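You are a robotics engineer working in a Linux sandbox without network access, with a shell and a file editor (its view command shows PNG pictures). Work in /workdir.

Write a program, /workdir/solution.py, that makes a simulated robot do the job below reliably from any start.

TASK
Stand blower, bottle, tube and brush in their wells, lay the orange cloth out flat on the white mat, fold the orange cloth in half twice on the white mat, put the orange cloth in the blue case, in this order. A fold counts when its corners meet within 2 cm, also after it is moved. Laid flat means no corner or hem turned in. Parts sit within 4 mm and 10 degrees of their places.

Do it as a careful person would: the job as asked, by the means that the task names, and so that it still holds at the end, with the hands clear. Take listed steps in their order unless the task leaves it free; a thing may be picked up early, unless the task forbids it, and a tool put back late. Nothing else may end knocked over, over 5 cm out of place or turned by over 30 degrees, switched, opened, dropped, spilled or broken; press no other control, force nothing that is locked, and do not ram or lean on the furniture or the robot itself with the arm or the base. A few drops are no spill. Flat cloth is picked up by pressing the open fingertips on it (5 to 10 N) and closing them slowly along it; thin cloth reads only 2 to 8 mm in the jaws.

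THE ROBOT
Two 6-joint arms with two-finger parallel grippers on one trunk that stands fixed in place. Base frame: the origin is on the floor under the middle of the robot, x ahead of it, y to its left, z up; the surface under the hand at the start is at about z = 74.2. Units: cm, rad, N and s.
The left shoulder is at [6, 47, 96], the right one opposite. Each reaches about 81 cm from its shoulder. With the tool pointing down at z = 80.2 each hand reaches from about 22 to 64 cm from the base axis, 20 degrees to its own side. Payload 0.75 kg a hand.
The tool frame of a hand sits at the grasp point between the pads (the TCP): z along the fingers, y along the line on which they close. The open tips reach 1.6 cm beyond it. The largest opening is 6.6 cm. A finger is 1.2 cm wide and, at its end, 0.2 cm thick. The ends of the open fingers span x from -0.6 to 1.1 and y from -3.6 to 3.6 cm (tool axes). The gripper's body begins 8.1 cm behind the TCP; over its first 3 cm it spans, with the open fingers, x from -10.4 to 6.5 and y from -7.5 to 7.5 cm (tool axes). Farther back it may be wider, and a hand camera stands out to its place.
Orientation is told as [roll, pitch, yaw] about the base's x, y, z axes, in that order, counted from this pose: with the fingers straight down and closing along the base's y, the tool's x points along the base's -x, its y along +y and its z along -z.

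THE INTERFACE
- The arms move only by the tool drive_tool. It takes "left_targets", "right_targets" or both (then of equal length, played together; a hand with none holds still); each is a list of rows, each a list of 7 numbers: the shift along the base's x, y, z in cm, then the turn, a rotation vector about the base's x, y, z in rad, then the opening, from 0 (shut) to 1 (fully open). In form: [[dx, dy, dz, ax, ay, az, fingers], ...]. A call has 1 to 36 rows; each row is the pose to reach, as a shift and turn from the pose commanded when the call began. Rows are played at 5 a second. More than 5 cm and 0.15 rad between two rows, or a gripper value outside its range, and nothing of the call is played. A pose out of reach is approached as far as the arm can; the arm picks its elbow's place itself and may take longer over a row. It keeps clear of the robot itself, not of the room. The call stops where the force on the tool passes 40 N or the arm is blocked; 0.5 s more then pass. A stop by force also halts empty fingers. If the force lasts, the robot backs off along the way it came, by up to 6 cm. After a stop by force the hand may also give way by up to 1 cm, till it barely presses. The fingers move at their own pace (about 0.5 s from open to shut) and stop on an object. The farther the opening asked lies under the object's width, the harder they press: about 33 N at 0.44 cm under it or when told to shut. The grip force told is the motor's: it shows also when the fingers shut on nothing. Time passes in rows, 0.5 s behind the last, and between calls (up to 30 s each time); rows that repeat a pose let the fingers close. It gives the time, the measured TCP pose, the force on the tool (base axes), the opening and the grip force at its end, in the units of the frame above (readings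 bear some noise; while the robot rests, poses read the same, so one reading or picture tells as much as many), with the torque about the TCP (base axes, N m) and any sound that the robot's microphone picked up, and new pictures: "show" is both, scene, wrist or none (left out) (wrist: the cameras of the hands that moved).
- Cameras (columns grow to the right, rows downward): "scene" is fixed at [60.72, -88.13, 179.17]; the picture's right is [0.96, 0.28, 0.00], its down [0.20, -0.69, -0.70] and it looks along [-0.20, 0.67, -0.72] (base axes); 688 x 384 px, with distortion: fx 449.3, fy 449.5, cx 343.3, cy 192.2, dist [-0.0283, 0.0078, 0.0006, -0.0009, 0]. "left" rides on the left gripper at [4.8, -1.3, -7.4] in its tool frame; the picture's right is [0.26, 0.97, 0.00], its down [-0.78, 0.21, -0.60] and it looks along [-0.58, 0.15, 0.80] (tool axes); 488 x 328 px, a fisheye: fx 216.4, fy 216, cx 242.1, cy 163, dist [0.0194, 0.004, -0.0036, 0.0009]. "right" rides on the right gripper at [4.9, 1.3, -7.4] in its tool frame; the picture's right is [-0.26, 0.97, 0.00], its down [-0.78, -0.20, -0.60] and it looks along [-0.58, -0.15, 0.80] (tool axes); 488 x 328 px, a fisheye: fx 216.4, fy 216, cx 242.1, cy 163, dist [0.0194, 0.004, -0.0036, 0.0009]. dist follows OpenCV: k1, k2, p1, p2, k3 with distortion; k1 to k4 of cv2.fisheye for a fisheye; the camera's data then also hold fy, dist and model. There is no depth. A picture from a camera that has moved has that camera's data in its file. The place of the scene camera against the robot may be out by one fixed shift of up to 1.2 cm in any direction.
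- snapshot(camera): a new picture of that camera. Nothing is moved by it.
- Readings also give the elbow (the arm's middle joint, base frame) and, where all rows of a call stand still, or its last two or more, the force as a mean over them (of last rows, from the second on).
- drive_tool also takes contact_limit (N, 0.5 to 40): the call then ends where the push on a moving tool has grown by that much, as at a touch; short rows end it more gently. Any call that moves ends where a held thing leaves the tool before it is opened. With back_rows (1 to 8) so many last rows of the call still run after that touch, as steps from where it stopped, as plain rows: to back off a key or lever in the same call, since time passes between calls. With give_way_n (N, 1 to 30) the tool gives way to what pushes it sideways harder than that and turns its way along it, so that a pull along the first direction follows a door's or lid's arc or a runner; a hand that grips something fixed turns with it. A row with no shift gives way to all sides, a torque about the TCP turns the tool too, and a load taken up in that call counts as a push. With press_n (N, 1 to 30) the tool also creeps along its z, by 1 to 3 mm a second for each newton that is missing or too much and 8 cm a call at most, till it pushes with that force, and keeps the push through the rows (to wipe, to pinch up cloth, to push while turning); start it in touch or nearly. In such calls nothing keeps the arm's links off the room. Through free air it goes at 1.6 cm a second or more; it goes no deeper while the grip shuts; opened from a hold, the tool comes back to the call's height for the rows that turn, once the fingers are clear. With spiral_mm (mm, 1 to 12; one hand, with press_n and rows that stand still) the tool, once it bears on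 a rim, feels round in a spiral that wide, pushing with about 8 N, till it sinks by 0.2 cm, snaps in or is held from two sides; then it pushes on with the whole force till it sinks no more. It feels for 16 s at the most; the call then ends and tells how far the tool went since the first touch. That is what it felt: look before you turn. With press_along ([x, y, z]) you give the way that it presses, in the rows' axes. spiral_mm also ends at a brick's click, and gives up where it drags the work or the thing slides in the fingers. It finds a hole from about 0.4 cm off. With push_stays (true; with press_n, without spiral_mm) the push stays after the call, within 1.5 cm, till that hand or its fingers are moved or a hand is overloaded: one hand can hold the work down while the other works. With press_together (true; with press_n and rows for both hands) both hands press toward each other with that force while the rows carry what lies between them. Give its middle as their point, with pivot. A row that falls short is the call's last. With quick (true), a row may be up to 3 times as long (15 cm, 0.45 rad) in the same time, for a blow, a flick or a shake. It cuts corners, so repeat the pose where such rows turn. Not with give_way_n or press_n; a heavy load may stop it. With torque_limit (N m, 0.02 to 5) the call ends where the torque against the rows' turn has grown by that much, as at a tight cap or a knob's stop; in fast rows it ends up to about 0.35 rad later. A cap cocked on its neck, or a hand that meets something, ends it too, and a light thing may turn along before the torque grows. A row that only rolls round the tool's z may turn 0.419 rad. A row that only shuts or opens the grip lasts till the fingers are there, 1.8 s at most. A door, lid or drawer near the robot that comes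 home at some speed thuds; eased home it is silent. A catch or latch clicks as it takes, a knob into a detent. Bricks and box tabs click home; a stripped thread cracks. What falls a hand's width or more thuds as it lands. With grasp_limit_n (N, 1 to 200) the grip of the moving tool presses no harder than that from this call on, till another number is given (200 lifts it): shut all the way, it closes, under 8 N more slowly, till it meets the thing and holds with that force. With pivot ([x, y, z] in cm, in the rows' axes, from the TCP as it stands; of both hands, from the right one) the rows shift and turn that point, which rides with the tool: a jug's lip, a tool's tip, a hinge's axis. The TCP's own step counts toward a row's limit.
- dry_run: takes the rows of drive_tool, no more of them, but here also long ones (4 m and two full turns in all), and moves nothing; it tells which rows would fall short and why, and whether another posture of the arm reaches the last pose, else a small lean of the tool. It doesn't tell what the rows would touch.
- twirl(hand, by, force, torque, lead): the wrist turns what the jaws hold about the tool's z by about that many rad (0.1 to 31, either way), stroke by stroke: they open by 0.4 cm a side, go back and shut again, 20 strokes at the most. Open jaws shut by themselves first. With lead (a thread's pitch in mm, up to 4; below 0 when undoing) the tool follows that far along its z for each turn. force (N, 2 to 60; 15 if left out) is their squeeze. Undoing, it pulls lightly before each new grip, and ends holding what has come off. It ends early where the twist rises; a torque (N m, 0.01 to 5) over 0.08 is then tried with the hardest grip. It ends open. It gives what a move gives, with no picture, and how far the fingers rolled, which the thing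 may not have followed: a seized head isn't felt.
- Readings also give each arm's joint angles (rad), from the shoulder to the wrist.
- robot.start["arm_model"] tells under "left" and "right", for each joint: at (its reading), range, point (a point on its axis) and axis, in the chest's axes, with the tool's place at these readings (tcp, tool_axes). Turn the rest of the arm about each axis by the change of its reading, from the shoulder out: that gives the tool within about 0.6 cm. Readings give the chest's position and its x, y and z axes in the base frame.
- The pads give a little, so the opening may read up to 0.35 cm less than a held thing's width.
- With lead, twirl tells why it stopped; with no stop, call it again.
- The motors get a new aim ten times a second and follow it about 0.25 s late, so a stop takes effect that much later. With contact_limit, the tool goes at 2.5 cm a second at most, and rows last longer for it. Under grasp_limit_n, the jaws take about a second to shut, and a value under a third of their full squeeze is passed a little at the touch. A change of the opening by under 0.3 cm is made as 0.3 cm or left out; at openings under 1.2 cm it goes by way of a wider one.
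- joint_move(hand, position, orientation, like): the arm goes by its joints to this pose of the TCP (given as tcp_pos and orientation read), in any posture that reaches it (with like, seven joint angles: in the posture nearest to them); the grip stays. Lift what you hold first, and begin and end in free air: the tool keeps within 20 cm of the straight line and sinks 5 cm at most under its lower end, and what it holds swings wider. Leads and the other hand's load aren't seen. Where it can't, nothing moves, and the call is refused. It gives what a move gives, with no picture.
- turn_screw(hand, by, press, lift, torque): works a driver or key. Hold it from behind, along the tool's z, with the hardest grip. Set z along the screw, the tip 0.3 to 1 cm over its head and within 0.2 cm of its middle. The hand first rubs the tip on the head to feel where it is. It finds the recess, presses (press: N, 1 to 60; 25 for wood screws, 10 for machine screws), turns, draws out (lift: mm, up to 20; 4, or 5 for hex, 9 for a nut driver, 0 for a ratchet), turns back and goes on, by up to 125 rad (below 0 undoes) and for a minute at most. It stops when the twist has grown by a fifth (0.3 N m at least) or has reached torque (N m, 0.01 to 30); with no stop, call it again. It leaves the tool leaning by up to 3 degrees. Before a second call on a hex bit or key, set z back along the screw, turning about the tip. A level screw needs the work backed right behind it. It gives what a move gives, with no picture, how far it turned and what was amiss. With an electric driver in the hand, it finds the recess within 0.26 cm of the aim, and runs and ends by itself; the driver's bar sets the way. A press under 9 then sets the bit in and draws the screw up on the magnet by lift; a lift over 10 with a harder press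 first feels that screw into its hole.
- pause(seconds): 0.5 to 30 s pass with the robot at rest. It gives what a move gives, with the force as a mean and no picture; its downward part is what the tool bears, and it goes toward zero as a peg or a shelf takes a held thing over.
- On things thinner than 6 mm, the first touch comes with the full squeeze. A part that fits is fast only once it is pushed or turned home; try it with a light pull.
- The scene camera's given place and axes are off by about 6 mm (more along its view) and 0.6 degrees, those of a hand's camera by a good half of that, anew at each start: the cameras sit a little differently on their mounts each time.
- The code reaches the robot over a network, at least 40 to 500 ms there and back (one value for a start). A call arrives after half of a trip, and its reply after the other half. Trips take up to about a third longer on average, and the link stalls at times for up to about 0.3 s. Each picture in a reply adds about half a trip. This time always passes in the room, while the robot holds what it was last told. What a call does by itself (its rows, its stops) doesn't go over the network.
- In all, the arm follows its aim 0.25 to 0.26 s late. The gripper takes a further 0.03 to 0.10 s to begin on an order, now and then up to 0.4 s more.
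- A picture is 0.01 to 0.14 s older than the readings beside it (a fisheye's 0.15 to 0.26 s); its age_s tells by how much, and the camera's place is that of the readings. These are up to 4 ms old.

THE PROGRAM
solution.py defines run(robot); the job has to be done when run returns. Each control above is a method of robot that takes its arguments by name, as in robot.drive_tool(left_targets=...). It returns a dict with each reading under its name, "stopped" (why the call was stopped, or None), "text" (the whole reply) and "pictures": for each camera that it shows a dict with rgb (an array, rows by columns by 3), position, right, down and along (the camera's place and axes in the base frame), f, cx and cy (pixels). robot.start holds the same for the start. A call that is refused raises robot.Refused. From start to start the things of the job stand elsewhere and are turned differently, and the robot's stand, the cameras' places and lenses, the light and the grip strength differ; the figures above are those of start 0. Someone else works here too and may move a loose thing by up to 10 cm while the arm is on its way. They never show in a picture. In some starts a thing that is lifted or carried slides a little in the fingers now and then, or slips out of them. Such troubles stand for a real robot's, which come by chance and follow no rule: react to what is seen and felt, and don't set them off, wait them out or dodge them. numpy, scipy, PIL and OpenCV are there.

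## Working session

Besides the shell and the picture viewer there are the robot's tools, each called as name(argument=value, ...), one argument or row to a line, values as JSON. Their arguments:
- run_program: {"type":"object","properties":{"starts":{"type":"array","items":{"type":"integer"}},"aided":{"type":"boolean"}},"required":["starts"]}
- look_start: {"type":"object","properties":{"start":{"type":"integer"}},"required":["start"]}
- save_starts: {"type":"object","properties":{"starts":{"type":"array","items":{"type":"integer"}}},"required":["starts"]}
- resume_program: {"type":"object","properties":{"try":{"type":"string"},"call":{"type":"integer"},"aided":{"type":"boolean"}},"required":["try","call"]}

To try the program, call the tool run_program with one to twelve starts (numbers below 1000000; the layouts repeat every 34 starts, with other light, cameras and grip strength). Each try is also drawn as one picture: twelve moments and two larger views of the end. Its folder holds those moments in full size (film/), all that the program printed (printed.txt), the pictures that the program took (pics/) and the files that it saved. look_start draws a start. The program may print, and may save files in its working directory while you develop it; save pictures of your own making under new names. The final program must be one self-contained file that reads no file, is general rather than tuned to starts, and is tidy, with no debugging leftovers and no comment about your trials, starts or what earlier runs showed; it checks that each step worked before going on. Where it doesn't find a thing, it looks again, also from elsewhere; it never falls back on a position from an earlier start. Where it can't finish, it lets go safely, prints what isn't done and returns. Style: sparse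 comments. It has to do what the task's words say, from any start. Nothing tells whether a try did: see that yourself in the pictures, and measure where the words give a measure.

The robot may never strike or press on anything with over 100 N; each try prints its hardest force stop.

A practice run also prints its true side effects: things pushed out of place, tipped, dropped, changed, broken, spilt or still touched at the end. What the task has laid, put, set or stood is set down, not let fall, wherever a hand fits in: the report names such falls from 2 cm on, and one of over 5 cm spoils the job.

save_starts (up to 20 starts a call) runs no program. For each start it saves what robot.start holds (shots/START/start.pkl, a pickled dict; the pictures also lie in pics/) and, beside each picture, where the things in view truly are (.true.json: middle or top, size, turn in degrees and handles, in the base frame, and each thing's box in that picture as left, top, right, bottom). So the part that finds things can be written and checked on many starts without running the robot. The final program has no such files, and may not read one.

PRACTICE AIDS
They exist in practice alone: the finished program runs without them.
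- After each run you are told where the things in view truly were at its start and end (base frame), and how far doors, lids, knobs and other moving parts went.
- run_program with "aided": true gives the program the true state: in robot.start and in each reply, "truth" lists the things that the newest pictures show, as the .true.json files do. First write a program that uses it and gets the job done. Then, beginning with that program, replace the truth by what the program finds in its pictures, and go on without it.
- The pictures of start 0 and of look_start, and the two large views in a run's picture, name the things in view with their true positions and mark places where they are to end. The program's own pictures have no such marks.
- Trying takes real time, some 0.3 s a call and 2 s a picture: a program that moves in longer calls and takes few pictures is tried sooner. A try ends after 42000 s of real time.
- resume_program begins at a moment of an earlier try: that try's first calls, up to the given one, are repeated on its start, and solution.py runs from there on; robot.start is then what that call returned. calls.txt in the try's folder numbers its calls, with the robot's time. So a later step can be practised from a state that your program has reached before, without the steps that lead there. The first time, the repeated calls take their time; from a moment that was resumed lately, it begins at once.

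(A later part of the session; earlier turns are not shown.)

```bash
cd /workdir && cat e62.py e63.py | cut -c1-280; sed -n 345,371p dev.py | cut -c1-260
```

```text
def g_fold(c,o,al=2.5,flap=3.5,slope=.06,lean=.4,press=5,f2=2.4,upl=.4,end=.4):
    L,R=c.arms; e=Edge(o); u,v=c.mat.R.T[:2]; w=flap+1.3
    gl=next(g for g in e.grips(f2) if c.can_take(L,g))
    g=Grip(e.loose+al*e.along+(flap-w/2)*e.inward,bearing(e.inward),w,w/2*e.inward,lean*e.along,slope); assert c.can_take(R,g)
    c.hover({L:gl,R:g})
    c.pinch({R:g},press,200); tell(c,'pinchR'); wide(c,'R',R); wide(c,'R',L)
    c.pinch({L:gl},5,200); tell(c,'pinchL'); wide(c,'L',R)
    d=at_height(L.tip-R.tip,0.)@rot(UP*(bearing(e.along)-c.mat.yaw))
    def carry(*places,**k):
        closing=gl.closing-bearing(e.along)+c.mat.yaw
        c.move({L:[L.hand(p+(d@u)*u+(d@v)*(np.cos(a)*v-np.sin(a)*UP),closing,(.7+upl*np.sin(a))*heading(closing-np.pi/2)) for p,a in places],
                R:[R.hand(p,bearing(v),lean*u+end*np.cos(a)*v) for p,a in places]},rest=3,**k)
    start=c.mat.point(c.hem_line()+3,max(-17,-12-c.mat.centre[1])); c.cloth_at=start+5*u+13*v; h=2-flap
    carry((at_height(R.tip,MAT_Z+7),.7),step=1.5); tell(c,'up'); snap(c,'up',R)
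    carry((start+(31+h)*UP,1.57),step=1.5); tell(c,'hang'); snap(c,'hang')
    carry(*[(start+way*v+(z+h)*UP,a) for way,z,a in ((1.6,28,1.57),(6,25,1.6),(16,18,1.7),(22,13.5,1.8))],step=1.5); tell(c,'laid'); snap(c,'laid')
    goal=start+6*v-3*u
    for short,z,a in ((5,8,1.),(1.7,4,.5),(0,1.,.1)):
        goal=c.corner_near(goal,-unit(u+v),4+short/2)
        carry((goal+al*u+(flap+.5+short)*v+z*UP,a),step=1)
    tell(c,'down'); wide(c,'down',R)
    c.land([L],3); c.release({R:.6*UP-3.3*v},{R:lean*u+end*v}); tell(c,'free')
    c.unpinch({L:gl}); tell(c,'FOLDED'); wide(c,'free',R)
    o=seen(c,27); SNAPS.append(draw_note(NOTES[-1],0,210,12,o)); sheet(SNAPS,'sheet.png',7); return o
def run(robot):
    e=Exp(robot,'/workdir/runs/116_start87/packed'); V.update(popq()); log('SEEN 0 VARIANT',V)
    def body(c):
        c.cloth_at=c.mat.point(-4,3); o=c.see_cloth(32)
        g_fold(c,o,**V)
    record(e.c,robot,body)
def e_fold(c,o,flap=2.4,lean0=.4,first=4.3,comb=2,inset=1.6,deep=1,inw=2.0,slope=-.03,press=5,low=2.0):
    L,R=left,right=c.arms; e=edge=Edge(o); u,v=c.mat.R.T[:2]; w=flap+1.3
    g=Grip(e.closed-flap*e.along+1.5*e.inward+w/2*e.along,bearing(e.along),w,-w/2*e.along,-lean0*e.inward,slope); assert c.can_take(L,g)
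    lean0=np.arccos(-g.pose[1][2,2])
    c.hover({L:g}); c.pinch({L:g},press,200); tell(c,'pinched'); wide(c,'pinched',L); P=at_height(L.tip,MAT_Z)
    def lp(z,x): return L.hand(P+z*UP+x*e.along,g.closing,-.7*e.inward)
    c.go(L,lp(5.5,-1.1),step=1)
    c.go(R,e.under(2,-6,12),e.under(2,-2,4),grip=1.,rest=3); tell(c,'lifted')
    e.loose=c.corner_near(e.loose+e.along,-unit(e.along+e.inward),5)
    gate=(L.tip-e.loose)@e.along+.5
    c.go(R,e.under(gate,-1.5,3,.8))
    c.go(R,e.under(gate,0,1,.8),e.under(gate,inw+.5,.3,.8),e.under(gate-4,inw+.3,.3),step=.8); tell(c,'in'); wide(c,'in',R)
    c.go(L,lp(low,0),step=1); c.go(R,e.under(first,inw,.3),step=.6); tell(c,'slid')
    c.follow({R:[e.under(first,inw,1.2-.9*s,0,s*FULL_OPEN) for s in np.linspace(1,0,9)[1:]]},{R:0.},rest=6,grasp_limit_n=comb)
    h=c.held_corner(); tell(c,'shut'); wide(c,'shut',R); log('  held',h,held_truly(c),c.reading['right_grasp_force'])
    for k in range(2):
        run=(first-inset-.5) if k==0 else h[0]-inset
        if run>.3:
            p,M=R.pose; log('  stop',c.go(R,(p-run*e.along,M),step=.4,rest=3))
            h=c.held_corner(); tell(c,'combed'); wide(c,'combed',R); log('  held',h,held_truly(c),L.force,R.force)
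    c.fingers({R:0.},rows=1,grasp_limit_n=200)
    span=(L.tip-R.tip)@e.along-.2
    def carry(*places,**k):
        closing=g.closing-bearing(e.along)+c.mat.yaw
        c.move({L:[L.hand(p+span*u,closing,(.6+upl)*heading(closing-np.pi/2)) for p,up,upl in places],R:[R.hand(p,bearing(v),(SCOOP-up)*v) for p,up,upl in places]},rest=3,**k)
    start=c.mat.point(c.hem_line()+3,max(-18,-13-c.mat.centre[1])); c.cloth_at=start+5*u+13*v
    carry((at_height(R.tip,MAT_Z+7),.2,.3),(start+31*UP,.4,.5),step=1.5); tell(c,'hang'); snap(c,'hang')
    carry(*[(start+way*v+z*UP,.4,.5) for way,z in ((1.6,28),(6,24.5),(14,17.5),(20,12.5))],step=1.5); tell(c,'laid'); snap(c,'laid')
    if deep:
        carry((start+28*v+4.5*UP,.4,.2),step=1.2); tell(c,'flat'); snap(c,'flat')
        carry((start+25*v+8*UP,.4,.3),(start+17*v+11*UP,.3,.3),step=1.2); tell(c,'back')
    goal=start+4*v-3*u
    for short,z,up in ((6,8,.2),(2,4,0),(0,1.3,0)):
        goal=c.corner_near(goal,-unit(u+v),4+short/2)
        carry((goal+(h[0]+.2)*u+(.85*h[1]+1.0+short)*v+z*UP,up,up),step=1)
    tell(c,'down'); wide(c,'down',R)
    c.land([L],3); c.slip_out(-v); tell(c,'free'); c.unpinch({L:g}); tell(c,'FOLDED'); wide(c,'free',R)
    o=seen(c,27); SNAPS.append(draw_note(NOTES[-1],0,210,12,o)); sheet(SNAPS,'sheet.png',8,.75); return o
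def run(robot):
    e=Exp(robot,'/workdir/runs/116_start87/packed'); V.update(popq()); log('SEEN 0 VARIANT',V)
    def body(c):
        c.cloth_at=c.mat.point(-4,3); o=c.see_cloth(32)
        e_fold(c,o,**V)
    record(e.c,robot,body)
def two(c,o,hem=2.0,fold=1.2,lean=.45,flip=0,end=1.0,press=9,back=.5,shift=0,low=2.0):
    nr,fr,fl,nl=q=o.quad(); L,R=c.arms
    u=unit(fr+fl-nr-nl); v=np.cross(UP,u); near,far=(nr+nl)/2+shift*v,(fr+fl)/2+shift*v
    G={R:Grip(near+hem*u,bearing(v)+flip*np.pi,6.5,lean=lean*u),L:Grip(far-fold*u,bearing(v),6.5)}
    assert all(c.can_take(a,g) for a,g in G.items())
    log('gap',hands_gap(G[L].pose,G[R].pose),[g.pose[1][:,2] for g in G.values()])
    c.pinch(G,press,200,0); rel(c,'pinch'); snap(c,'pinch',R)
    m=(G[L].point+G[R].point)/2; P={a:m+.98*(g.point-m) for a,g in G.items()}; e=end-m[1]
    def go(*w,b=0,**k): c.draw({a:[(P[a]+y*v+z*UP,g.closing) for y,z in w] for a,g in G.items()},step=1.5,leans={R:lean*u+b*v},**k)
    go((0,8)); rel(c,'up'); snap(c,'up',R)
    go((3,15),(e+17,15.5),rest=4); rel(c,'hang'); snap(c,'hang',R)
    go((e+15.5,12.5),(e+11,9.5),(e+4,4.5)); rel(c,'low')
    go((e,low),b=back); rel(c,'down'); snap(c,'down',R)
    c.release({R:-3*v+2.5*UP,L:-3*v+2.5*UP},{R:lean*u+back*v}); rel(c,'free')
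    c.cloth_at=m+(e+5)*v
    return seen(c,27)
def one(c,o,hem=3.0,shift=0,press=9,top=16,end=-13.5,start=4):
    nr,fr,fl,nl=q=o.quad(); L,R=c.arms
    u=unit(fr+fl-nr-nl); v=np.cross(UP,u); m=(nr+nl)/2+hem*u+shift*v
    g=Grip(m,bearing(v),6.5); assert c.can_take(R,g)
    c.pinch({R:g},press,200,0); rel(c,'pinch'); log(R.tip); snap(c,'pinch',R)
    def go(*w,lean=0,**k): c.draw({R:[(m+y*v+z*UP,g.closing) for y,z in w]},step=1.5,leans={R:lean*v},**k)
    go((0,8),(start,top+4),rest=4); rel(c,'hang'); snap(c,'hang',R)
    go((start-1,top+2),(start-5,top-4),(start-10,8.5),(end+3.5,5)); rel(c,'low'); snap(c,'low')
    go((end,2),lean=.5); rel(c,'down'); snap(c,'down',R)
    c.release({R:-3*v+2.5*UP},{R:.5*v}); rel(c,'free')
    return seen(c,27)
```

```bash
cd /workdir && tail -3 runs/200_start87/calls.txt; cat > e76.py <<'E'
def stow2(c,o,flap=2.8,gap=1.2,tilt=.06,press=6,along=7.5,top=9,sq=200,opening=3.5,sweep=2,end=18.5):
    L,R=c.arms; nr,fr,fl,nl=o.quad(); u=unit(fr-nr); inw=np.cross(UP,u); w=flap+gap
    g=Grip(nr+along*u+(flap-w/2)*inw,bearing(inw),w,w/2*inw,slope=tilt); assert c.can_take(R,g); G={R:g}
    c.wary=False; c.hover(G); c.touch_down(G,press,.45); tell(c,'touch'); near(c,'touch',R); staged(c,G,press,sq,(.5,0),3)
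    c.draw({R:[(R.tip+4*UP,g.closing)]},step=1); tell(c,'up'); near(c,'up',R); snap(c,'up')
    back=c.case.R[:,1]
    def go(*ps): c.draw({R:[(c.case.point(along-7.5,Case.HALF-way,Case.FLOOR+z),bearing(back)) for way,z in ps]},step=1.2)
    go((-2,top),(3,top),(8,top-1)); tell(c,'over'); snap(c,'over')
    go((end-flap-4,5),(end-flap,.8)); tell(c,'in'); snap(c,'in'); near(c,'in',R)
    T=R.tip
    c.follow({R:[trail(R,T,g,opening*s,-back) for s in np.linspace(0,1,6)[1:]]},{R:opening/6.6},grasp_limit_n=200); tell(c,'open'); near(c,'open',R)
    c.follow({R:[trail(R,T-x*back+min(x,1)*UP,g,opening,-back) for x in np.linspace(0,sweep,4)[1:]]})
    c.lift_off(G); tell(c,'STOWED'); c.cloth_at=c.case.point(0,0,Case.FLOOR); snap(c,'end')
    o=c.see_cloth(27); SNAPS.append(draw_note(NOTES[-1],0,210,12,o)); sheet(SNAPS,'sheet.png',6)
def run(robot):
    e=Exp(robot,'/workdir/runs/116_start87/packed'); V.update(popq()); log('SEEN 0 VARIANT',V)
    def body(c):
        c.outline=o=Outline([c.look(a) for a in c.arms],c.mat.point(3,-3)); log(c.mat.local(o.quad()).ravel())
        stow2(c,o,**V)
    record(e.c,robot,body)
E
./build.sh e76.py; echo '[{"along":6.5}]' > queue.json; grep -n "class Case" -A32 src/c_things.py | head -60
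```

```text
399 622.8 s drive_tool
400 622.9 s snapshot
401 623.0 s snapshot
141:class Case:
142-    """The case, in axes whose origin is the middle of its big compartment and whose x points to the wells."""
143-
144-    FLOOR, FOAM, RIM = 74.4, 76.63, 77.0
145-    DEPTH = FOAM - FLOOR
146-    HALF, END = 11.2, 17.7
147-    WELLS = {"blower": (14.6, 8.04, 2.32), "bottle": (14.6, 1.86, 1.82), "tube": (14.6, -3.63, 1.33), "brush": (14.6, -8.62, 0.93)}
148-
149-    def __init__(self, x, y, yaw, rise=0.0):
150-        self.place, self.yaw = np.array([x, y, yaw, rise]), yaw
151-        self.centre, self.R = np.array([x, y, rise]), rot(UP * yaw)
152-
153-    def point(self, x, y, z):
154-        return self.centre + self.R @ np.array([x, y, z], float)
155-
156-    def local(self, points):
157-        return (np.asarray(points) - self.centre) @ self.R
158-
159-    def well(self, item):
160-        return self.point(*self.WELLS[item.name][:2], self.FLOOR)
161-
162-    def gap(self, points):
163-        """How far points lie outside the case, seen from above."""
164-        x, y, _ = np.moveaxis(self.local(points), -1, 0)
165-        return np.maximum(np.maximum(-x, np.abs(y)) - self.HALF, x - self.END) - 0.3
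166-
167-    def spheres(self):
168-        """Balls along the tops of the walls."""
169-        along, across = np.arange(-self.HALF, self.END, 0.8), np.arange(-self.HALF, self.HALF, 0.8)
170-        walls = [(x, y) for x in along for y in (-self.HALF, self.HALF)] + [(x, y) for y in across for x in (-self.HALF, self.HALF, self.END)]
171-        return np.array([[*self.point(x, y, self.RIM - 0.3), 0.3] for x, y in walls])
172-
173-    @classmethod
```

resume_program(
  try="200_start87",
  call=401,
  aided=true,
)

```text
start 87: the program ran to its end; ended at 676 s after 38 calls; force stops 0; side effects: none; picture: runs/204_start87/film.png
truly, at the start (base frame, cm): black air blower middle [51.4, 39.2, 79.4], turned -174.0 degrees; white spray bottle middle [42.5, 44.8, 79.1], turned 87.0 degrees; yellow swab tube middle [43.1, 33.6, 78.2], turned -69.0 degrees; red keyboard brush middle [61.8, 29.5, 78.6], turned -78.0 degrees; orange cloth middle [31.5, 41.8, 76.1], its own corners [[27.1, 40.1, 74.1], [35.9, 37.2, 74.1], [32.4, 35.3, 82.7], [29.9, 56.0, 74.3]], 22% lying open; white mat top [43.5, 6.0, 74.2], turned -90.0 degrees; blue case top [37.0, -27.5, 74.4], turned -90.0 degrees; blue case middle [40.2, -27.5, 75.5], turned -90.0 degrees
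truly, at the end (base frame, cm): black air blower middle [51.6, -19.5, 79.8], turned 100.0 degrees; white spray bottle middle [51.5, -25.9, 79.5], turned 16.0 degrees; yellow swab tube middle [51.6, -31.3, 78.6], turned -112.0 degrees; red keyboard brush middle [51.6, -36.1, 79.0], turned -122.0 degrees; orange cloth middle [35.8, -25.1, 75.0], its own corners [[37.2, -15.6, 79.4], [37.0, -16.0, 79.4], [40.1, -19.2, 74.9], [34.7, -19.5, 75.3]], 31% lying open; white mat top [43.5, 6.0, 74.2], turned -90.0 degrees; blue case top [37.0, -27.5, 74.4], turned -90.0 degrees; blue case middle [40.2, -27.5, 75.5], turned -90.0 degrees
```

```bash
cd /workdir && ./show.sh 204
```

```text
== runs/204_start87
SEEN 0 VARIANT {'along': 6.5}
[ -2.22 -11.4   13.04 -11.4   12.13   3.16  -3.21   3.16]
  down [ 0.1   0.11  3.99 74.47  8.3 ]
  touch    0:(12.1 3.1 0.1) 1:(11.7 3.2 0.2) 2:(12.0 2.7 0.5) 3:(10.0 2.5 0.7) max 2.3 [6.6, 4.0] R (4.4 -10.5 0.3) L (-13.5 32.2 28.7) top 76.2
  at 0.5   0:(12.0 3.1 0.1) 1:(11.7 3.2 0.2) 2:(11.9 2.7 0.5) 3:(9.9 2.6 0.7) max 2.2 [6.6, 1.84] R (4.6 -9.6 0.4) L (-13.5 32.2 28.7) top 76.4
  at 0     0:(11.9 3.3 0.1) 1:(11.6 3.4 0.2) 2:(11.9 2.9 0.5) 3:(9.7 2.8 0.7) max 2.3 [6.6, 0.44] R (4.8 -9.0 0.4) L (-13.5 32.2 28.7) top 76.4
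  up       0:(11.9 3.4 0.1) 1:(11.6 3.4 0.2) 2:(11.9 2.7 0.5) 3:(9.2 2.5 1.1) max 3.0 [6.6, 0.26] R (4.3 -8.7 3.2) L (-13.5 32.2 28.7) top 78.6
  over     0:(-6.3 -12.5 0.1) 1:(-6.6 -12.7 0.3) 2:(-3.3 -18.5 0.9) 3:(-8.7 -18.8 2.0) max 7.0 [6.6, 0.26] R (-7.6 -30.1 8.7) L (-13.5 32.2 28.7) top 84.2
  in       0:(-6.4 -21.7 5.9) 1:(-6.6 -22.2 5.8) 2:(-3.3 -24.2 0.8) 3:(-8.7 -24.8 1.2) max 6.5 [6.6, 0.26] R (-7.7 -38.1 1.0) L (-13.5 32.2 28.7) top 80.1
  open     0:(-6.3 -21.6 5.2) 1:(-6.5 -22.0 5.2) 2:(-3.4 -25.0 0.7) 3:(-8.8 -25.5 1.1) max 6.3 [6.6, 3.49] R (-7.4 -39.8 1.2) L (-13.5 32.2 28.7) top 79.4
  STOWED   0:(-6.3 -21.6 5.2) 1:(-6.5 -22.0 5.2) 2:(-3.4 -25.2 0.7) 3:(-8.8 -25.5 1.1) max 6.5 [6.6, 3.49] R (-7.8 -41.9 7.9) L (-13.5 32.2 28.7) top 79.4
```

View /workdir/v/a.png

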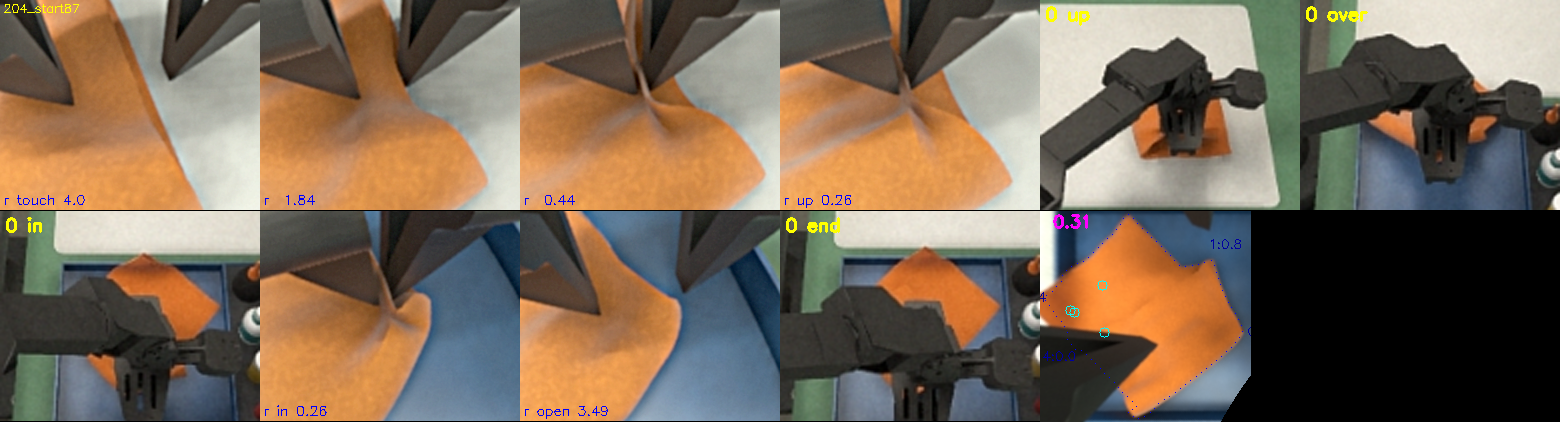

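```bash
cd /workdir && for d in runs/1[4-9][0-9]_start87 runs/20[0-3]_start87; do v=$(grep -m1 VARIANT $d/log.txt | sed 's/SEEN 0 VARIANT//' | tr -d "' " | cut -c1-110); f=$(grep FOLDED $d/log.txt | tail -1 | grep -o 'max [0-9.]*'); echo "${d:5:3} $v $f"; done | paste - - | cut -c1-230; grep -h "^TRY" runs/*/log.txt | tr -d "'" | cut -c1-150
```

```text
140 {} 	141 {r:12.5} 
142 {r:11,off:5} 	143 {} max 9.6
144 {way:-1} max 11.4	145 {ang:1.65} 
146 {sq:200} max 4.5	147 {sq:200,w:5,press:7} max 1.8
148 {sq:200,w:6.5,ins:[2.5,1.5],press:6} max 4.0	149 {} max 25.1
150 {order:1} max 2.0	151 {order:1,lift:3} max 1.7
152 {} max 2.0	153 {w:[3.2,3.2]} max 16.5
154 {w:[4.2,4.2]} max 2.6	155 {w:[5.2,3.2],lift:0} max 2.0
156 {} max 4.5	157 {rise:0.4} max 4.6
158 {w:[6.4,4.6],rise:0.5} max 3.0	159 {stop:3.0,rise:0.3,ins:[1.3,1.5]} max 1.6
160 {sweep:2,low:1.8} max 1.8	161 {way:-1,back:0.6} 
162 {way:-1,back:0.6,stop:2.2,rise:1.5} 	163 {way:-1,back:0.8,w:[5.0,4.6],stop:2.2,rise:1.1} max 2.3
164 {} max 10.3	165 {sq:5,ask:[0]} max 7.5
166 {ask:[0.6,0],sq:10,lift:0} max 9.6	167 {ask:[0.8,0.4],lift:2} max 4.0
168 {tent:1,lift:5} max 3.9	169 {} max 1.9
170 {shift:[-0.35,0]} max 3.4	171 {shift:[0.4,0]} max 2.6
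172 {} max 1.7	173 {w:[6.0,4.4],lift:8,rise:1.5} max 5.6
174 {ins:[1.8,0.7],lift:4.5} 	175 {shift:[-0.35,-0.2]} max 4.4
176 {shift:[0,-0.2]} max 1.7	177 {shift:[0.4,0]} max 20.8
178 {shift:[-0.45,-0.1]} max 1.7	179 {shift:[-0.45,-0.1],ins:[1.6,1.6],rise:0.8,out:1.0} max 5.4
180 {shift:[0.4,-0.1]} max 16.9	181 {shift:[-0.3,-0.1]} max 4.5
182 {shift:[0.45,-0.1]} max 3.5	183 {shift:[-0.15,-0.1],sq:4} max 4.1
184 {end:1} 	185 {end:-1} 
186 {} max 4.1	187 {flap:2.0,gap:1.0} 
188 {flap:3.6,gap:1.0} max 3.8	189 {} 
190 {flap:[1.8,1.6],tilt:[0.06,0.06]} 	191 {flap:[3.8,2.4],tilt:[0.02,0.03],gap:1.0} max 8.0
192 {flap:[5,2.8],tilt:[0.0,0.015],gap:0.8} max 7.8	193 {} max 6.6
194 {flap:3.0,tilt:0.02,rise:1.2,opening:3.5} max 3.9	195 {} max 29.6
196 {flap:[1.1,2.0],gap:1.3} max 17.9	197 {} max 16.9
198 {flap:[2.4,2.2],slope:0.5,apex:6,ins:[1.5,2.0]} max 12.7	199  
200 {} max 2.3	201 {flap:[2.5,2.5],tilt:0.08} max 8.8
202 {flap:[3.2,3.0],ins:[2.6,2.2]} max 17.9	203 {ins:[1.6,2.2],press:3.5} max 2.7
TRY edge left f 4 slope 0.03 F 5 open 0.95 0.28 10.4 z [6.9 9.3] moved [2.6 3.1] from tip [1.17 2.37] pair 2.52
TRY edge right f 4 slope 0.03 F 5 open 0.8 0.82 10.0 z [0.1 7.2] moved [1.7 3.3] from tip [8.79 1.91] pair 8.6
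TRY scoop left f 3 slope 0.8 F 3 open 0.23 0.23 33.0 z [ 8.1 11.1] moved [0.5 1.5] from tip [1.67 4.75] pair 3.35
TRY left push 3 slope 0.8 F 3 open 0.25 0.25 7.7 z [0.1 6.5] moved [1.1 1.8] from tip [7.42 2.42] pair 6.74
TRY left push 3 slope 0.6 F 3 open 0.3 0.28 5.8 z [0.1 7.1] moved [-0.4  1.1] from tip [7.69 1.31] pair 7.58
TRY left push 3 slope 0.9 F 3 open 0.75 0.8 15.1 z [0.1 7. ] moved [3.  2.7] from tip [8.55 2.32] pair 7.94
TRY {} HELD [2.05 1.45] 0.29 0.27 0.32 before [0.  0.  0.6] [-0.2  0.4 -0.1] 26.22
TRY {pre: 4} HELD [2.39 1.17] 0.24 0.24 0.37 before [0.4 0.3 0.7] [ 0.3  0.  -0.2] 26.52
TRY {tilt: [0.09, 0.04], press: 3} HELD [2.18 0.55] 0.34 0.32 0.0 before [-0.8  1.3  1.2] [ 0.3  0.  -0.2] 26.32
TRY {rows: 2} HELD [2.44 0.67] 0.24 0.24 0.0 before [0.8 1.5 0.4] [ 0.3  0.  -0.2] 25.62
TRY {lean: [0.3, 0.7]} HELD [2.59 0.69] 0.34 0.29 0.0 before [1.  1.7 0.9] [ 0.3  0.  -0.2] 25.42
TRY {pre: 4, tilt: [0.09, 0.04]} HELD [2.5  0.59] 0.36 0.31 0.0 before [0.6 1.6 1.2] [ 0.3 -0.1 -0.2] 25.32
```

```bash
cd /workdir && cat > e77.py <<'E'
def run(robot):
    e=Exp(robot,'/workdir/runs/116_start87/packed'); V.update(popq()); log('SEEN 0 VARIANT',V)
    def body(c):
        L,R=c.arms
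        c.outline=o=Outline([c.look(a) for a in c.arms],c.mat.point(-3,-3)); nr,fr,fl,nl=o.quad(); u=unit(fl-nl); v=np.cross(UP,u)
        gR=Grip(nl+14*u-3*v,0,0.,lean=.6*v); gL=Grip(nl+2*u-1.5*v,0,0.,lean=-V.get('lean',.2)*v)
        G={L:gL,R:gR}; assert all(c.can_take(a,g) for a,g in G.items()); log('gap',arms_gap({a:g.pose for a,g in G.items()}))
        c.move({a:[a.raised(g.pose,10)] for a,g in G.items()},step=3); c.touch_down({R:gR},6)
        c.touch_down({L:gL},1)
        for p in V['press']:
            c.land([L],p); o0=cc(c); t0=L.tip
            c.bear_down({L:[(s*3*u,0.) for s in np.r_[np.linspace(.15,1,6),1]]},p); o1=cc(c); t1=L.tip; F=L.force; near(c,f'in {p}',L)
            c.bear_down({L:[(-s*3*u,0.) for s in np.r_[np.linspace(.15,1,6),1]]},p); o2=cc(c); near(c,f'out {p}',L)
            log('TRY push',p,'F',F,'z',t1[2]-MAT_Z,'finger',(t1-t0)@u,'C,D',(o1-o0)[2:]@u,'back',(L.tip-t0)@u,(o2-o0)[2:]@u)
        c.lift_off(G)
    record(e.c,robot,body)
E
./build.sh e77.py; echo '[{"press":[1,3,6,12,20]}]' > queue.json
```

```text
(no output)
```

resume_program(
  try="147_start87",
  call=380,
  aided=true,
)

```text
start 87: the program ran to its end; ended at 646 s after 37 calls; force stops 0; side effects: none; picture: runs/205_start87/film.png
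truly, at the start (base frame, cm): black air blower middle [51.4, 39.2, 79.4], turned -174.0 degrees; white spray bottle middle [42.5, 44.8, 79.1], turned 87.0 degrees; yellow swab tube middle [43.1, 33.6, 78.2], turned -69.0 degrees; red keyboard brush middle [61.8, 29.5, 78.6], turned -78.0 degrees; orange cloth middle [31.5, 41.8, 76.1], its own corners [[27.1, 40.1, 74.1], [35.9, 37.2, 74.1], [32.4, 35.3, 82.7], [29.9, 56.0, 74.3]], 22% lying open; white mat top [43.5, 6.0, 74.2], turned -90.0 degrees; blue case top [37.0, -27.5, 74.4], turned -90.0 degrees; blue case middle [40.2, -27.5, 75.5], turned -90.0 degrees
truly, at the end (base frame, cm): black air blower middle [51.6, -19.5, 79.8], turned 100.0 degrees; white spray bottle middle [51.5, -25.9, 79.5], turned 16.0 degrees; yellow swab tube middle [51.6, -31.3, 78.6], turned -112.0 degrees; red keyboard brush middle [51.6, -36.1, 79.0], turned -122.0 degrees; orange cloth middle [40.9, 1.8, 74.4], its own corners [[55.3, 8.8, 74.3], [55.5, 8.5, 74.4], [25.8, 8.3, 75.2], [25.8, 8.3, 74.5]], 50% lying open; white mat top [43.5, 6.0, 74.2], turned -90.0 degrees; blue case top [37.0, -27.5, 74.4], turned -90.0 degrees; blue case middle [40.2, -27.5, 75.5], turned -90.0 degrees
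```

```bash
cd /workdir && ./show.sh 205
```

```text
== runs/205_start87
SEEN 0 VARIANT {'press': [1, 3, 6, 12, 20]}
gap 3.63
  down [ 0.17  0.39  0.51 74.69  6.6 ]
  down [ 0.1  -0.06  0.06 74.61  2.9 ]
TRY push 1 F [-3.2  3.7  3.1] z 0.4 finger 2.98 C,D [3.3 3.3] back 0.66 [0.8 0.9]
TRY push 3 F [-3.8  4.7  5.4] z 0.4 finger 2.39 C,D [1.5 1.4] back 0.19 [-0.7 -0.9]
TRY push 6 F [-4.7  4.2  8.4] z 0.42 finger 2.09 C,D [2.  2.1] back 0.19 [0.1 0.2]
TRY push 12 F [-6.3  4.7 13.5] z 0.34 finger 1.85 C,D [1.9 1.8] back 0.51 [0.5 0.5]
TRY push 20 F [-8.7  5.  20.1] z 0.37 finger 1.49 C,D [1.5 1.4] back 0.59 [0.6 0.6]
```

View /workdir/v/a.png

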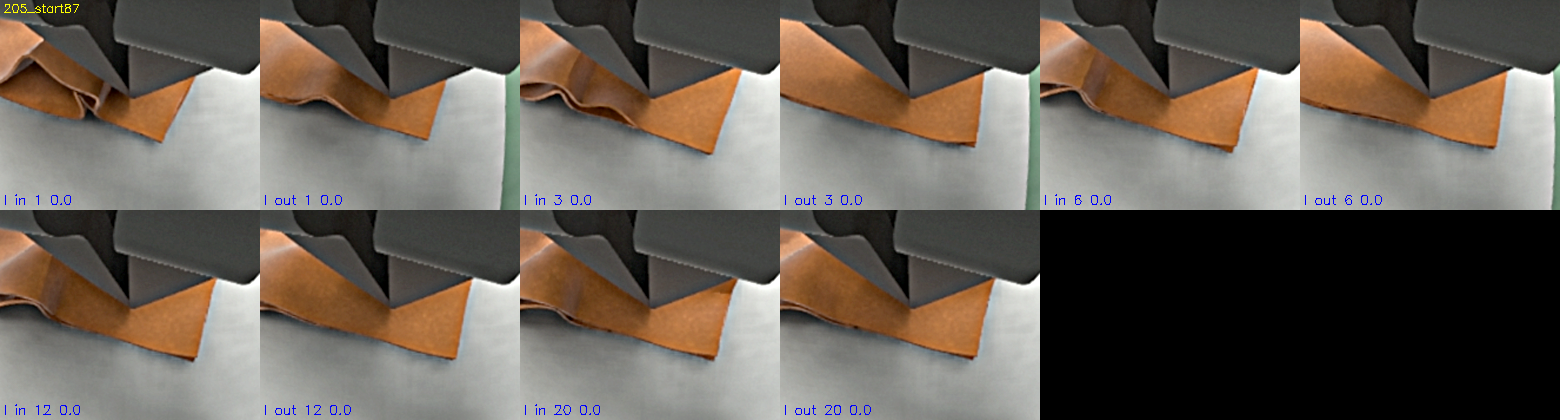

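```bash
cd /workdir && for r in 147 150 151 152 159 160 169 172 176 178 146 148 156 170 171; do d=runs/${r}_start87; echo $r $(grep FOLDED $d/log.txt | tail -1 | cut -c11-100) $(grep -m1 "  down \[" $d/log.txt | cut -c1-90); done; cat e70.py | cut -c1-250; ./show.sh 176 177 | grep -v TRY | cut -c1-150 | head -30
```

```text
147 0:(-6.8 3.7 0.3) 1:(-6.3 3.9 0.1) 2:(-5.7 4.7 1.1) 3:(-7.1 3.6 0.6) max 1.8 [1.97, 2.01] down [ 0.18 -0.14 -0.12 74.7 7.2 ] [ 0.2 0.08 0.04 74.47 10.8 ]
150 0:(-6.4 2.3 0.4) 1:(-6.2 2.5 0.1) 2:(-6.2 4.3 0.8) 3:(-6.7 3.9 0.3) max 2.0 [1.96, 2.01] down [ 0.29 -0.27 0.36 74.79 11.8 ] [ 0.2 0.2 -0.21 74.78 8.2 ]
151 0:(-6.2 3.7 0.3) 1:(-5.8 3.7 0.1) 2:(-6.1 4.8 1.3) 3:(-6.5 4.8 0.2) max 1.7 [1.96, 2.02] down [ 0.16 -0.17 0.32 74.75 8.7 ] [ 0.3 0.34 -0.36 74.8 9.4 ]
152 0:(-5.2 3.1 0.3) 1:(-4.9 3.1 0.1) 2:(-4.2 4.3 1.0) 3:(-5.6 2.9 0.6) max 2.0 [1.97, 1.97] down [ 0.15 -0.17 0.34 74.82 9.4 ] [ 0.35 0.34 -0.36 74.81 9.2 ]
159 0:(-6.0 4.1 0.3) 1:(-5.3 4.2 0.1) 2:(-5.7 5.1 1.1) 3:(-6.9 4.2 0.5) max 1.6 [1.97, 1.97] down [ 0.16 -0.16 0.3 74.79 9.2 ] [ 0.07 0.2 -0.22 74.78 8. ]
160 0:(-6.2 4.5 0.3) 1:(-5.5 4.4 0.1) 2:(-6.8 4.5 1.3) 3:(-7.2 4.4 0.6) max 1.8 [2.01, 1.97] down [ 0.25 -0.16 0.37 74.77 9.5 ] [ 0.1 0.31 -0.11 74.8 8.5 ]
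169 0:(-8.3 4.7 0.3) 1:(-7.4 4.9 0.1) 2:(-8.9 5.2 1.2) 3:(-8.6 5.3 0.4) max 1.9 [2.02, 1.94] down [ 0.11 -0.38 0.23 74.83 10.6 ] [ 0.22 0.45 -0.52 74.85 8.1 ]
172 0:(-9.7 3.1 0.2) 1:(-8.8 3.4 0.1) 2:(-10.1 3.8 1.2) 3:(-10.2 3.7 0.3) max 1.7 [1.97, 1.94 down [ 0.35 0.22 -0.56 74.72 9.2 ]
176 0:(-8.8 4.6 0.3) 1:(-8.4 4.4 0.1) 2:(-9.0 5.4 1.1) 3:(-9.9 5.0 0.5) max 1.7 [1.99, 2.02] down [ 0.22 -0.21 0.35 74.88 7.5 ] [ 0.34 0.43 -0.71 74.82 8. ]
178 0:(-3.7 2.5 0.3) 1:(-3.2 2.3 0.1) 2:(-3.0 3.5 1.3) 3:(-3.0 3.9 0.2) max 1.7 [2.01, 1.97] down [ 0.39 -0.25 0.36 74.95 7.4 ] [ 0.26 0.33 -0.52 74.8 7. ]
146 0:(-8.7 1.7 0.1) 1:(-6.6 2.5 0.1) 2:(-4.8 3.6 1.4) 3:(-5.7 3.4 0.2) max 4.5 [1.94, 1.97] down [ 0.34 -0.11 0.06 74.68 6.3 ] [ 0.21 0.23 -0.13 74.57 10.7 ]
148 0:(-8.1 1.6 0.1) 1:(-5.1 3.8 0.1) 2:(-5.7 4.7 1.1) 3:(-5.7 4.7 0.2) max 4.0 [1.96, 2.01] down [ 0.16 -0.09 -0.08 74.73 6.1 ] [ 0.11 0.15 0.03 74.52 9.1 ]
156 0:(-6.8 3.6 0.3) 1:(-6.3 3.4 0.1) 2:(-3.5 6.6 0.8) 3:(-7.2 4.1 0.4) max 4.5 [1.96, 2.01] down [ 0.29 -0.29 0.26 74.73 8.6 ] [ 0.39 0.33 -0.51 74.78 8.5 ]
170 0:(-10.4 3.7 0.1) 1:(-8.3 4.1 0.1) 2:(-8.1 6.1 0.8) 3:(-10.7 4.3 0.1) max 3.4 [1.94, 1.97 down [ 0.37 -0.09 0.46 74.82 10.6 ] [ 0.38 0.35 -0.45 74.79 7.3 ]
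171 0:(-8.9 4.7 0.1) 1:(-6.5 5.2 0.1) 2:(-8.5 5.7 1.1) 3:(-9.1 5.4 0.3) max 2.6 [1.96, 1.96] down [ 0.34 -0.17 0.42 74.79 9.1 ] [ 0.27 0.26 -0.36 74.76 8.6 ]
def gath(c,G,press,to,rows=3,sq=200):
    for _ in range(3):
        if not c.bear_down({a:[(np.zeros(3),g) for g in np.r_[np.linspace(a.opening/6.6,to/6.6,rows+1)[1:],to/6.6]] for a in G},press,grasp_limit_n=sq): break
def sl(c,tag,o0):
    d=cc(c)-o0; log(f'  {tag:8} dx',d[:,0],'dy',d[:,1],[(a.opening,c.reading[a.name+'_grasp_force']) for a in c.arms],'x',np.array([a.tip[0] for a in c.arms])-o0[:,0].mean(),'z',np.array([a.tip[2] for a in c.arms])-MAT_Z)
def near(c,tag,a):
    v=c.look(a); x=175 if a.side>0 else 150
    im=cv2.resize(v.rgb[45:175,x:x+161][::-1,::-1],(260,210),interpolation=cv2.INTER_CUBIC); im=(255*(im/255.)**.6).astype(np.uint8)
    cv2.putText(im,f'{a.name[0]} {tag} {v.opening}',(3,204),0,.45,(0,0,255),1); SNAPS.append(im); sheet(SNAPS,'sheet.png',6,1)
def m2(c,o,w=(5.6,4.6),stop=2.4,rise=.9,press=6,ins=(2.6,1.6),lean=(.65,.65),slack=.98,low=1.2,top=17,shift=(0,-.1),sweep=2,path=((18.4,14),(14,11),(4,4)),lift=3,sq=2,out=1.6,gap=.6):
    L,R=c.arms; nr,fr,fl,nl=o.quad(); mids=(nl+fl)/2,(nr+fr)/2; across=unit(mids[0]-mids[1]); u=np.cross(across,UP); W=c.mat.R[:,0]
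    G={a:Grip(m-i*a.side*across+s*u,bearing(across)-a.side*np.pi/2,wi,lean=-l*a.side*across) for a,m,i,s,wi,l in zip(c.arms,mids,ins,shift,w,lean)}
    for a,g in G.items(): g.pose=a.leaning(g.point,g.closing,g.lean[None])[0]
    c.wary=False; c.move({a:[a.raised(g.pose,10)] for a,g in G.items()},step=3); c.touch_down(G,press,.45); o0=cc(c); sl(c,'on',o0); near(c,'on',L)
    gath(c,[R],press,0,6); sl(c,'right',o0); p,S=R.pose
    c.go(R,(p+lift*UP,S),step=1); sl(c,'lift',o0)
    gath(c,[L],press,stop,4); sl(c,'gather',o0)
    p,S=L.pose; p=p+(MAT_Z+rise-L.tip[2])*UP; c.go(L,(p+.4*UP,S),step=1); c.go(L,(p,S),step=1)
    c.fingers({L:gap/6.6},3,grasp_limit_n=sq); sl(c,'soft',o0); near(c,'soft',L); y0=L.tip-R.tip
    for k in (1,2):
        c.go(L,(p+k/2*out*across,S),step=.3); sl(c,'slide',o0); log('   slid',L.tip-R.tip-y0,L.force,R.force); near(c,'slide',L)
    c.fingers({L:0},2,grasp_limit_n=200); sl(c,'shut',o0); near(c,'shut',L)
    first=(c.left.tip+c.right.tip)/2; end=c.mat.point(6,-3); offs={a:slack*at_height(a.tip-first,0.) for a in G}; t=wrap(np.pi/2-bearing(across))
    leans={a:rot(UP*t)@g.lean for a,g in G.items()}
    def along(*ps,**k): c.draw({a:[(at_height(p,MAT_Z+z)+rot(UP*s*t)@offs[a],g.closing+s*t) for p,z,s in ps] for a,g in G.items()},step=1.5,leans=leans,**k)
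    along((first,top,0),(end-20*W,top,1),rest=4); tell(c,'hang'); wide(c,'hang',L)
    along(*[(end-b*W,z,1) for b,z in list(path)+[(0,low)]]); tell(c,'down')
    c.release(dict.fromkeys(G,sweep*W),leans); tell(c,'FOLDED'); c.cloth_at=end-7*W
    o=c.see_cloth(27); SNAPS.append(draw_note(NOTES[-1],1,210,12,o)); sheet(SNAPS,'sheet.png',6)
def run(robot):
    e=Exp(robot,'/workdir/runs/116_start87/packed'); V.update(popq()); log('SEEN 0 VARIANT',V)
    def body(c):
        c.outline=o=Outline([c.look(a) for a in c.arms],c.mat.point(-3,-3))
        m2(c,o,**V)
    record(e.c,robot,body)
== runs/176_start87
SEEN 0 VARIANT {'shift': [0, -0.2]}
  down [ 0.22 -0.21  0.35 74.88  7.5 ] [ 0.34  0.43 -0.71 74.82  8.  ]
  down [ 0.08  0.06  0.03 74.72  9.6 ] [ 0.06 -0.07 -0.14 74.8   9.  ]
  on       dx [0. 0. 0. 0.] dy [0. 0. 0. 0.] [(5.88, 0.0), (4.56, 0.1)] x [0.03 0.05] z [0.52 0.6 ]
  right    dx [0.2 0.2 0.3 0.1] dy [-1.4 -1.4 -1.3 -0.9] [(5.88, 0.1), (0.26, 33.0)] x [0.03 0.29] z [0.53 0.52]
  lift     dx [0.1 0.  0.3 0.1] dy [-1.9 -2.  -1.2 -0.9] [(5.87, 0.2), (0.19, 33.5)] x [ 0.09 -0.14] z [0.59 2.41]
  rise     dx [-0.5 -0.7  1.3  1.1] dy [-1.6 -1.7 -0.6 -0.3] [(4.22, 0.0), (0.19, 33.0)] x [ 0.24 -0.17] z [1.37 2.39]
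  half     dx [-0.5 -0.8  1.4  1.1] dy [-1.6 -1.6 -0.5 -0.3] [(1.8, 0.0), (0.19, 32.9)] x [ 0.23 -0.17] z [1.34 2.39]
  sq 6     dx [-1.  -1.3  1.8  1.6] dy [-1.3 -1.2 -0.3 -0.1] [(0.39, 6.9), (0.19, 32.5)] x [ 0.24 -0.17] z [1.35 2.39]
  sq 200   dx [-1.  -1.3  1.8  1.6] dy [-1.3 -1.2 -0.3 -0.1] [(0.31, 32.9), (0.19, 33.4)] x [ 0.24 -0.17] z [1.32 2.39]
  up       dx [-1.9 -2.1  2.2  2. ] dy [-0.7 -0.7 -0.3 -0.1] [(0.31, 32.7), (0.19, 32.8)] x [ 0.   -0.14] z [3.89 4.17]
  hang     0:(-16.2 3.5 2.9) 1:(-15.9 3.6 3.7) 2:(-19.2 3.8 3.9) 3:(-18.1 3.6 2.8) max 3.3 [0.31, 0.19] R (-17.1 -8.8 16.9) L (-16.6 2.4 17.3) top 92.
  down     0:(-8.7 4.5 0.3) 1:(-8.3 4.3 0.1) 2:(-9.6 5.2 1.2) 3:(-9.9 5.0 0.5) max 1.9 [0.31, 0.19] R (2.6 -8.4 1.4) L (3.2 2.3 1.6) top 76.8
  FOLDED   0:(-8.8 4.6 0.3) 1:(-8.4 4.4 0.1) 2:(-9.0 5.4 1.1) 3:(-9.9 5.0 0.5) max 1.7 [1.99, 2.02] R (4.6 -8.6 7.9) L (5.0 2.7 7.5) top 76.2
== runs/177_start87
SEEN 0 VARIANT {'shift': [0.4, 0]}
  down [ 0.1  -0.13  0.33 74.81  8.1 ] [ 0.07  0.32 -0.21 74.82  7.2 ]
  down [ 0.18 -0.12  0.05 74.84  8.7 ] [ 0.29 -0.07 -0.06 74.73  8.7 ]
  down [ 0.14  0.04  0.34 74.76  8.4 ] [ 0.07  0.1  -0.66 74.77  8.  ]
  on       dx [0. 0. 0. 0.] dy [0. 0. 0. 0.] [(5.9, 0.0), (4.57, 0.0)] x [0.24 0.  ] z [0.56 0.57]
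  right    dx [0.1 0.  0.2 0.1] dy [-1.1 -1.1 -1.7 -1.5] [(5.9, 0.1), (0.36, 33.4)] x [ 0.24 -0.03] z [0.56 0.59]
  lift     dx [-0.2 -0.3  0.4  0.2] dy [-1.8 -1.9 -2.  -1.7] [(5.88, 0.0), (0.2, 33.1)] x [ 0.3  -0.54] z [0.63 2.41]
  rise     dx [-1.  -1.1  1.2  1.1] dy [-1.4 -1.4 -1.2 -0.9] [(4.23, 0.0), (0.2, 32.4)] x [ 0.38 -0.57] z [1.18 2.38]
  half     dx [-1.  -1.3  1.3  1.1] dy [-1.4 -1.2 -1.1 -0.9] [(1.84, 0.1), (0.2, 32.3)] x [ 0.54 -0.57] z [1.28 2.38]
  sq 6     dx [-1.  -1.3  1.8  1.1] dy [-1.4 -1.2 -0.7 -0.9] [(0.24, 15.5), (0.2, 33.3)] x [ 0.57 -0.57] z [1.26 2.38]
  sq 200   dx [-1.  -1.3  1.8  1.1] dy [-1.4 -1.2 -0.7 -0.9] [(0.24, 15.6), (0.2, 33.4)] x [ 0.57 -0.57] z [1.26 2.38]
  up       dx [-1.3 -2.   2.1  1.5] dy [-1.5 -0.9 -0.9 -1.1] [(0.24, 15.5), (0.2, 33.1)] x [ 0.13 -0.52] z [3.79 4.  ]
  hang     0:(-13.9 -13.6 0.1) 1:(-15.0 2.0 3.9) 2:(-18.7 2.7 3.9) 3:(-16.9 -7.1 0.1) max 17.4 [0.24, 0.2] R (-17.3 -8.5 17.2) L (-16.2 2.3 17.3) top 
  down     0:(-13.5 -16.6 0.1) 1:(-8.7 3.1 0.1) 2:(-9.9 4.0 0.6) 3:(-15.1 -8.0 1.4) max 20.9 [0.26, 0.2] R (2.4 -8.3 1.3) L (3.5 2.4 1.5) top 77.2
```

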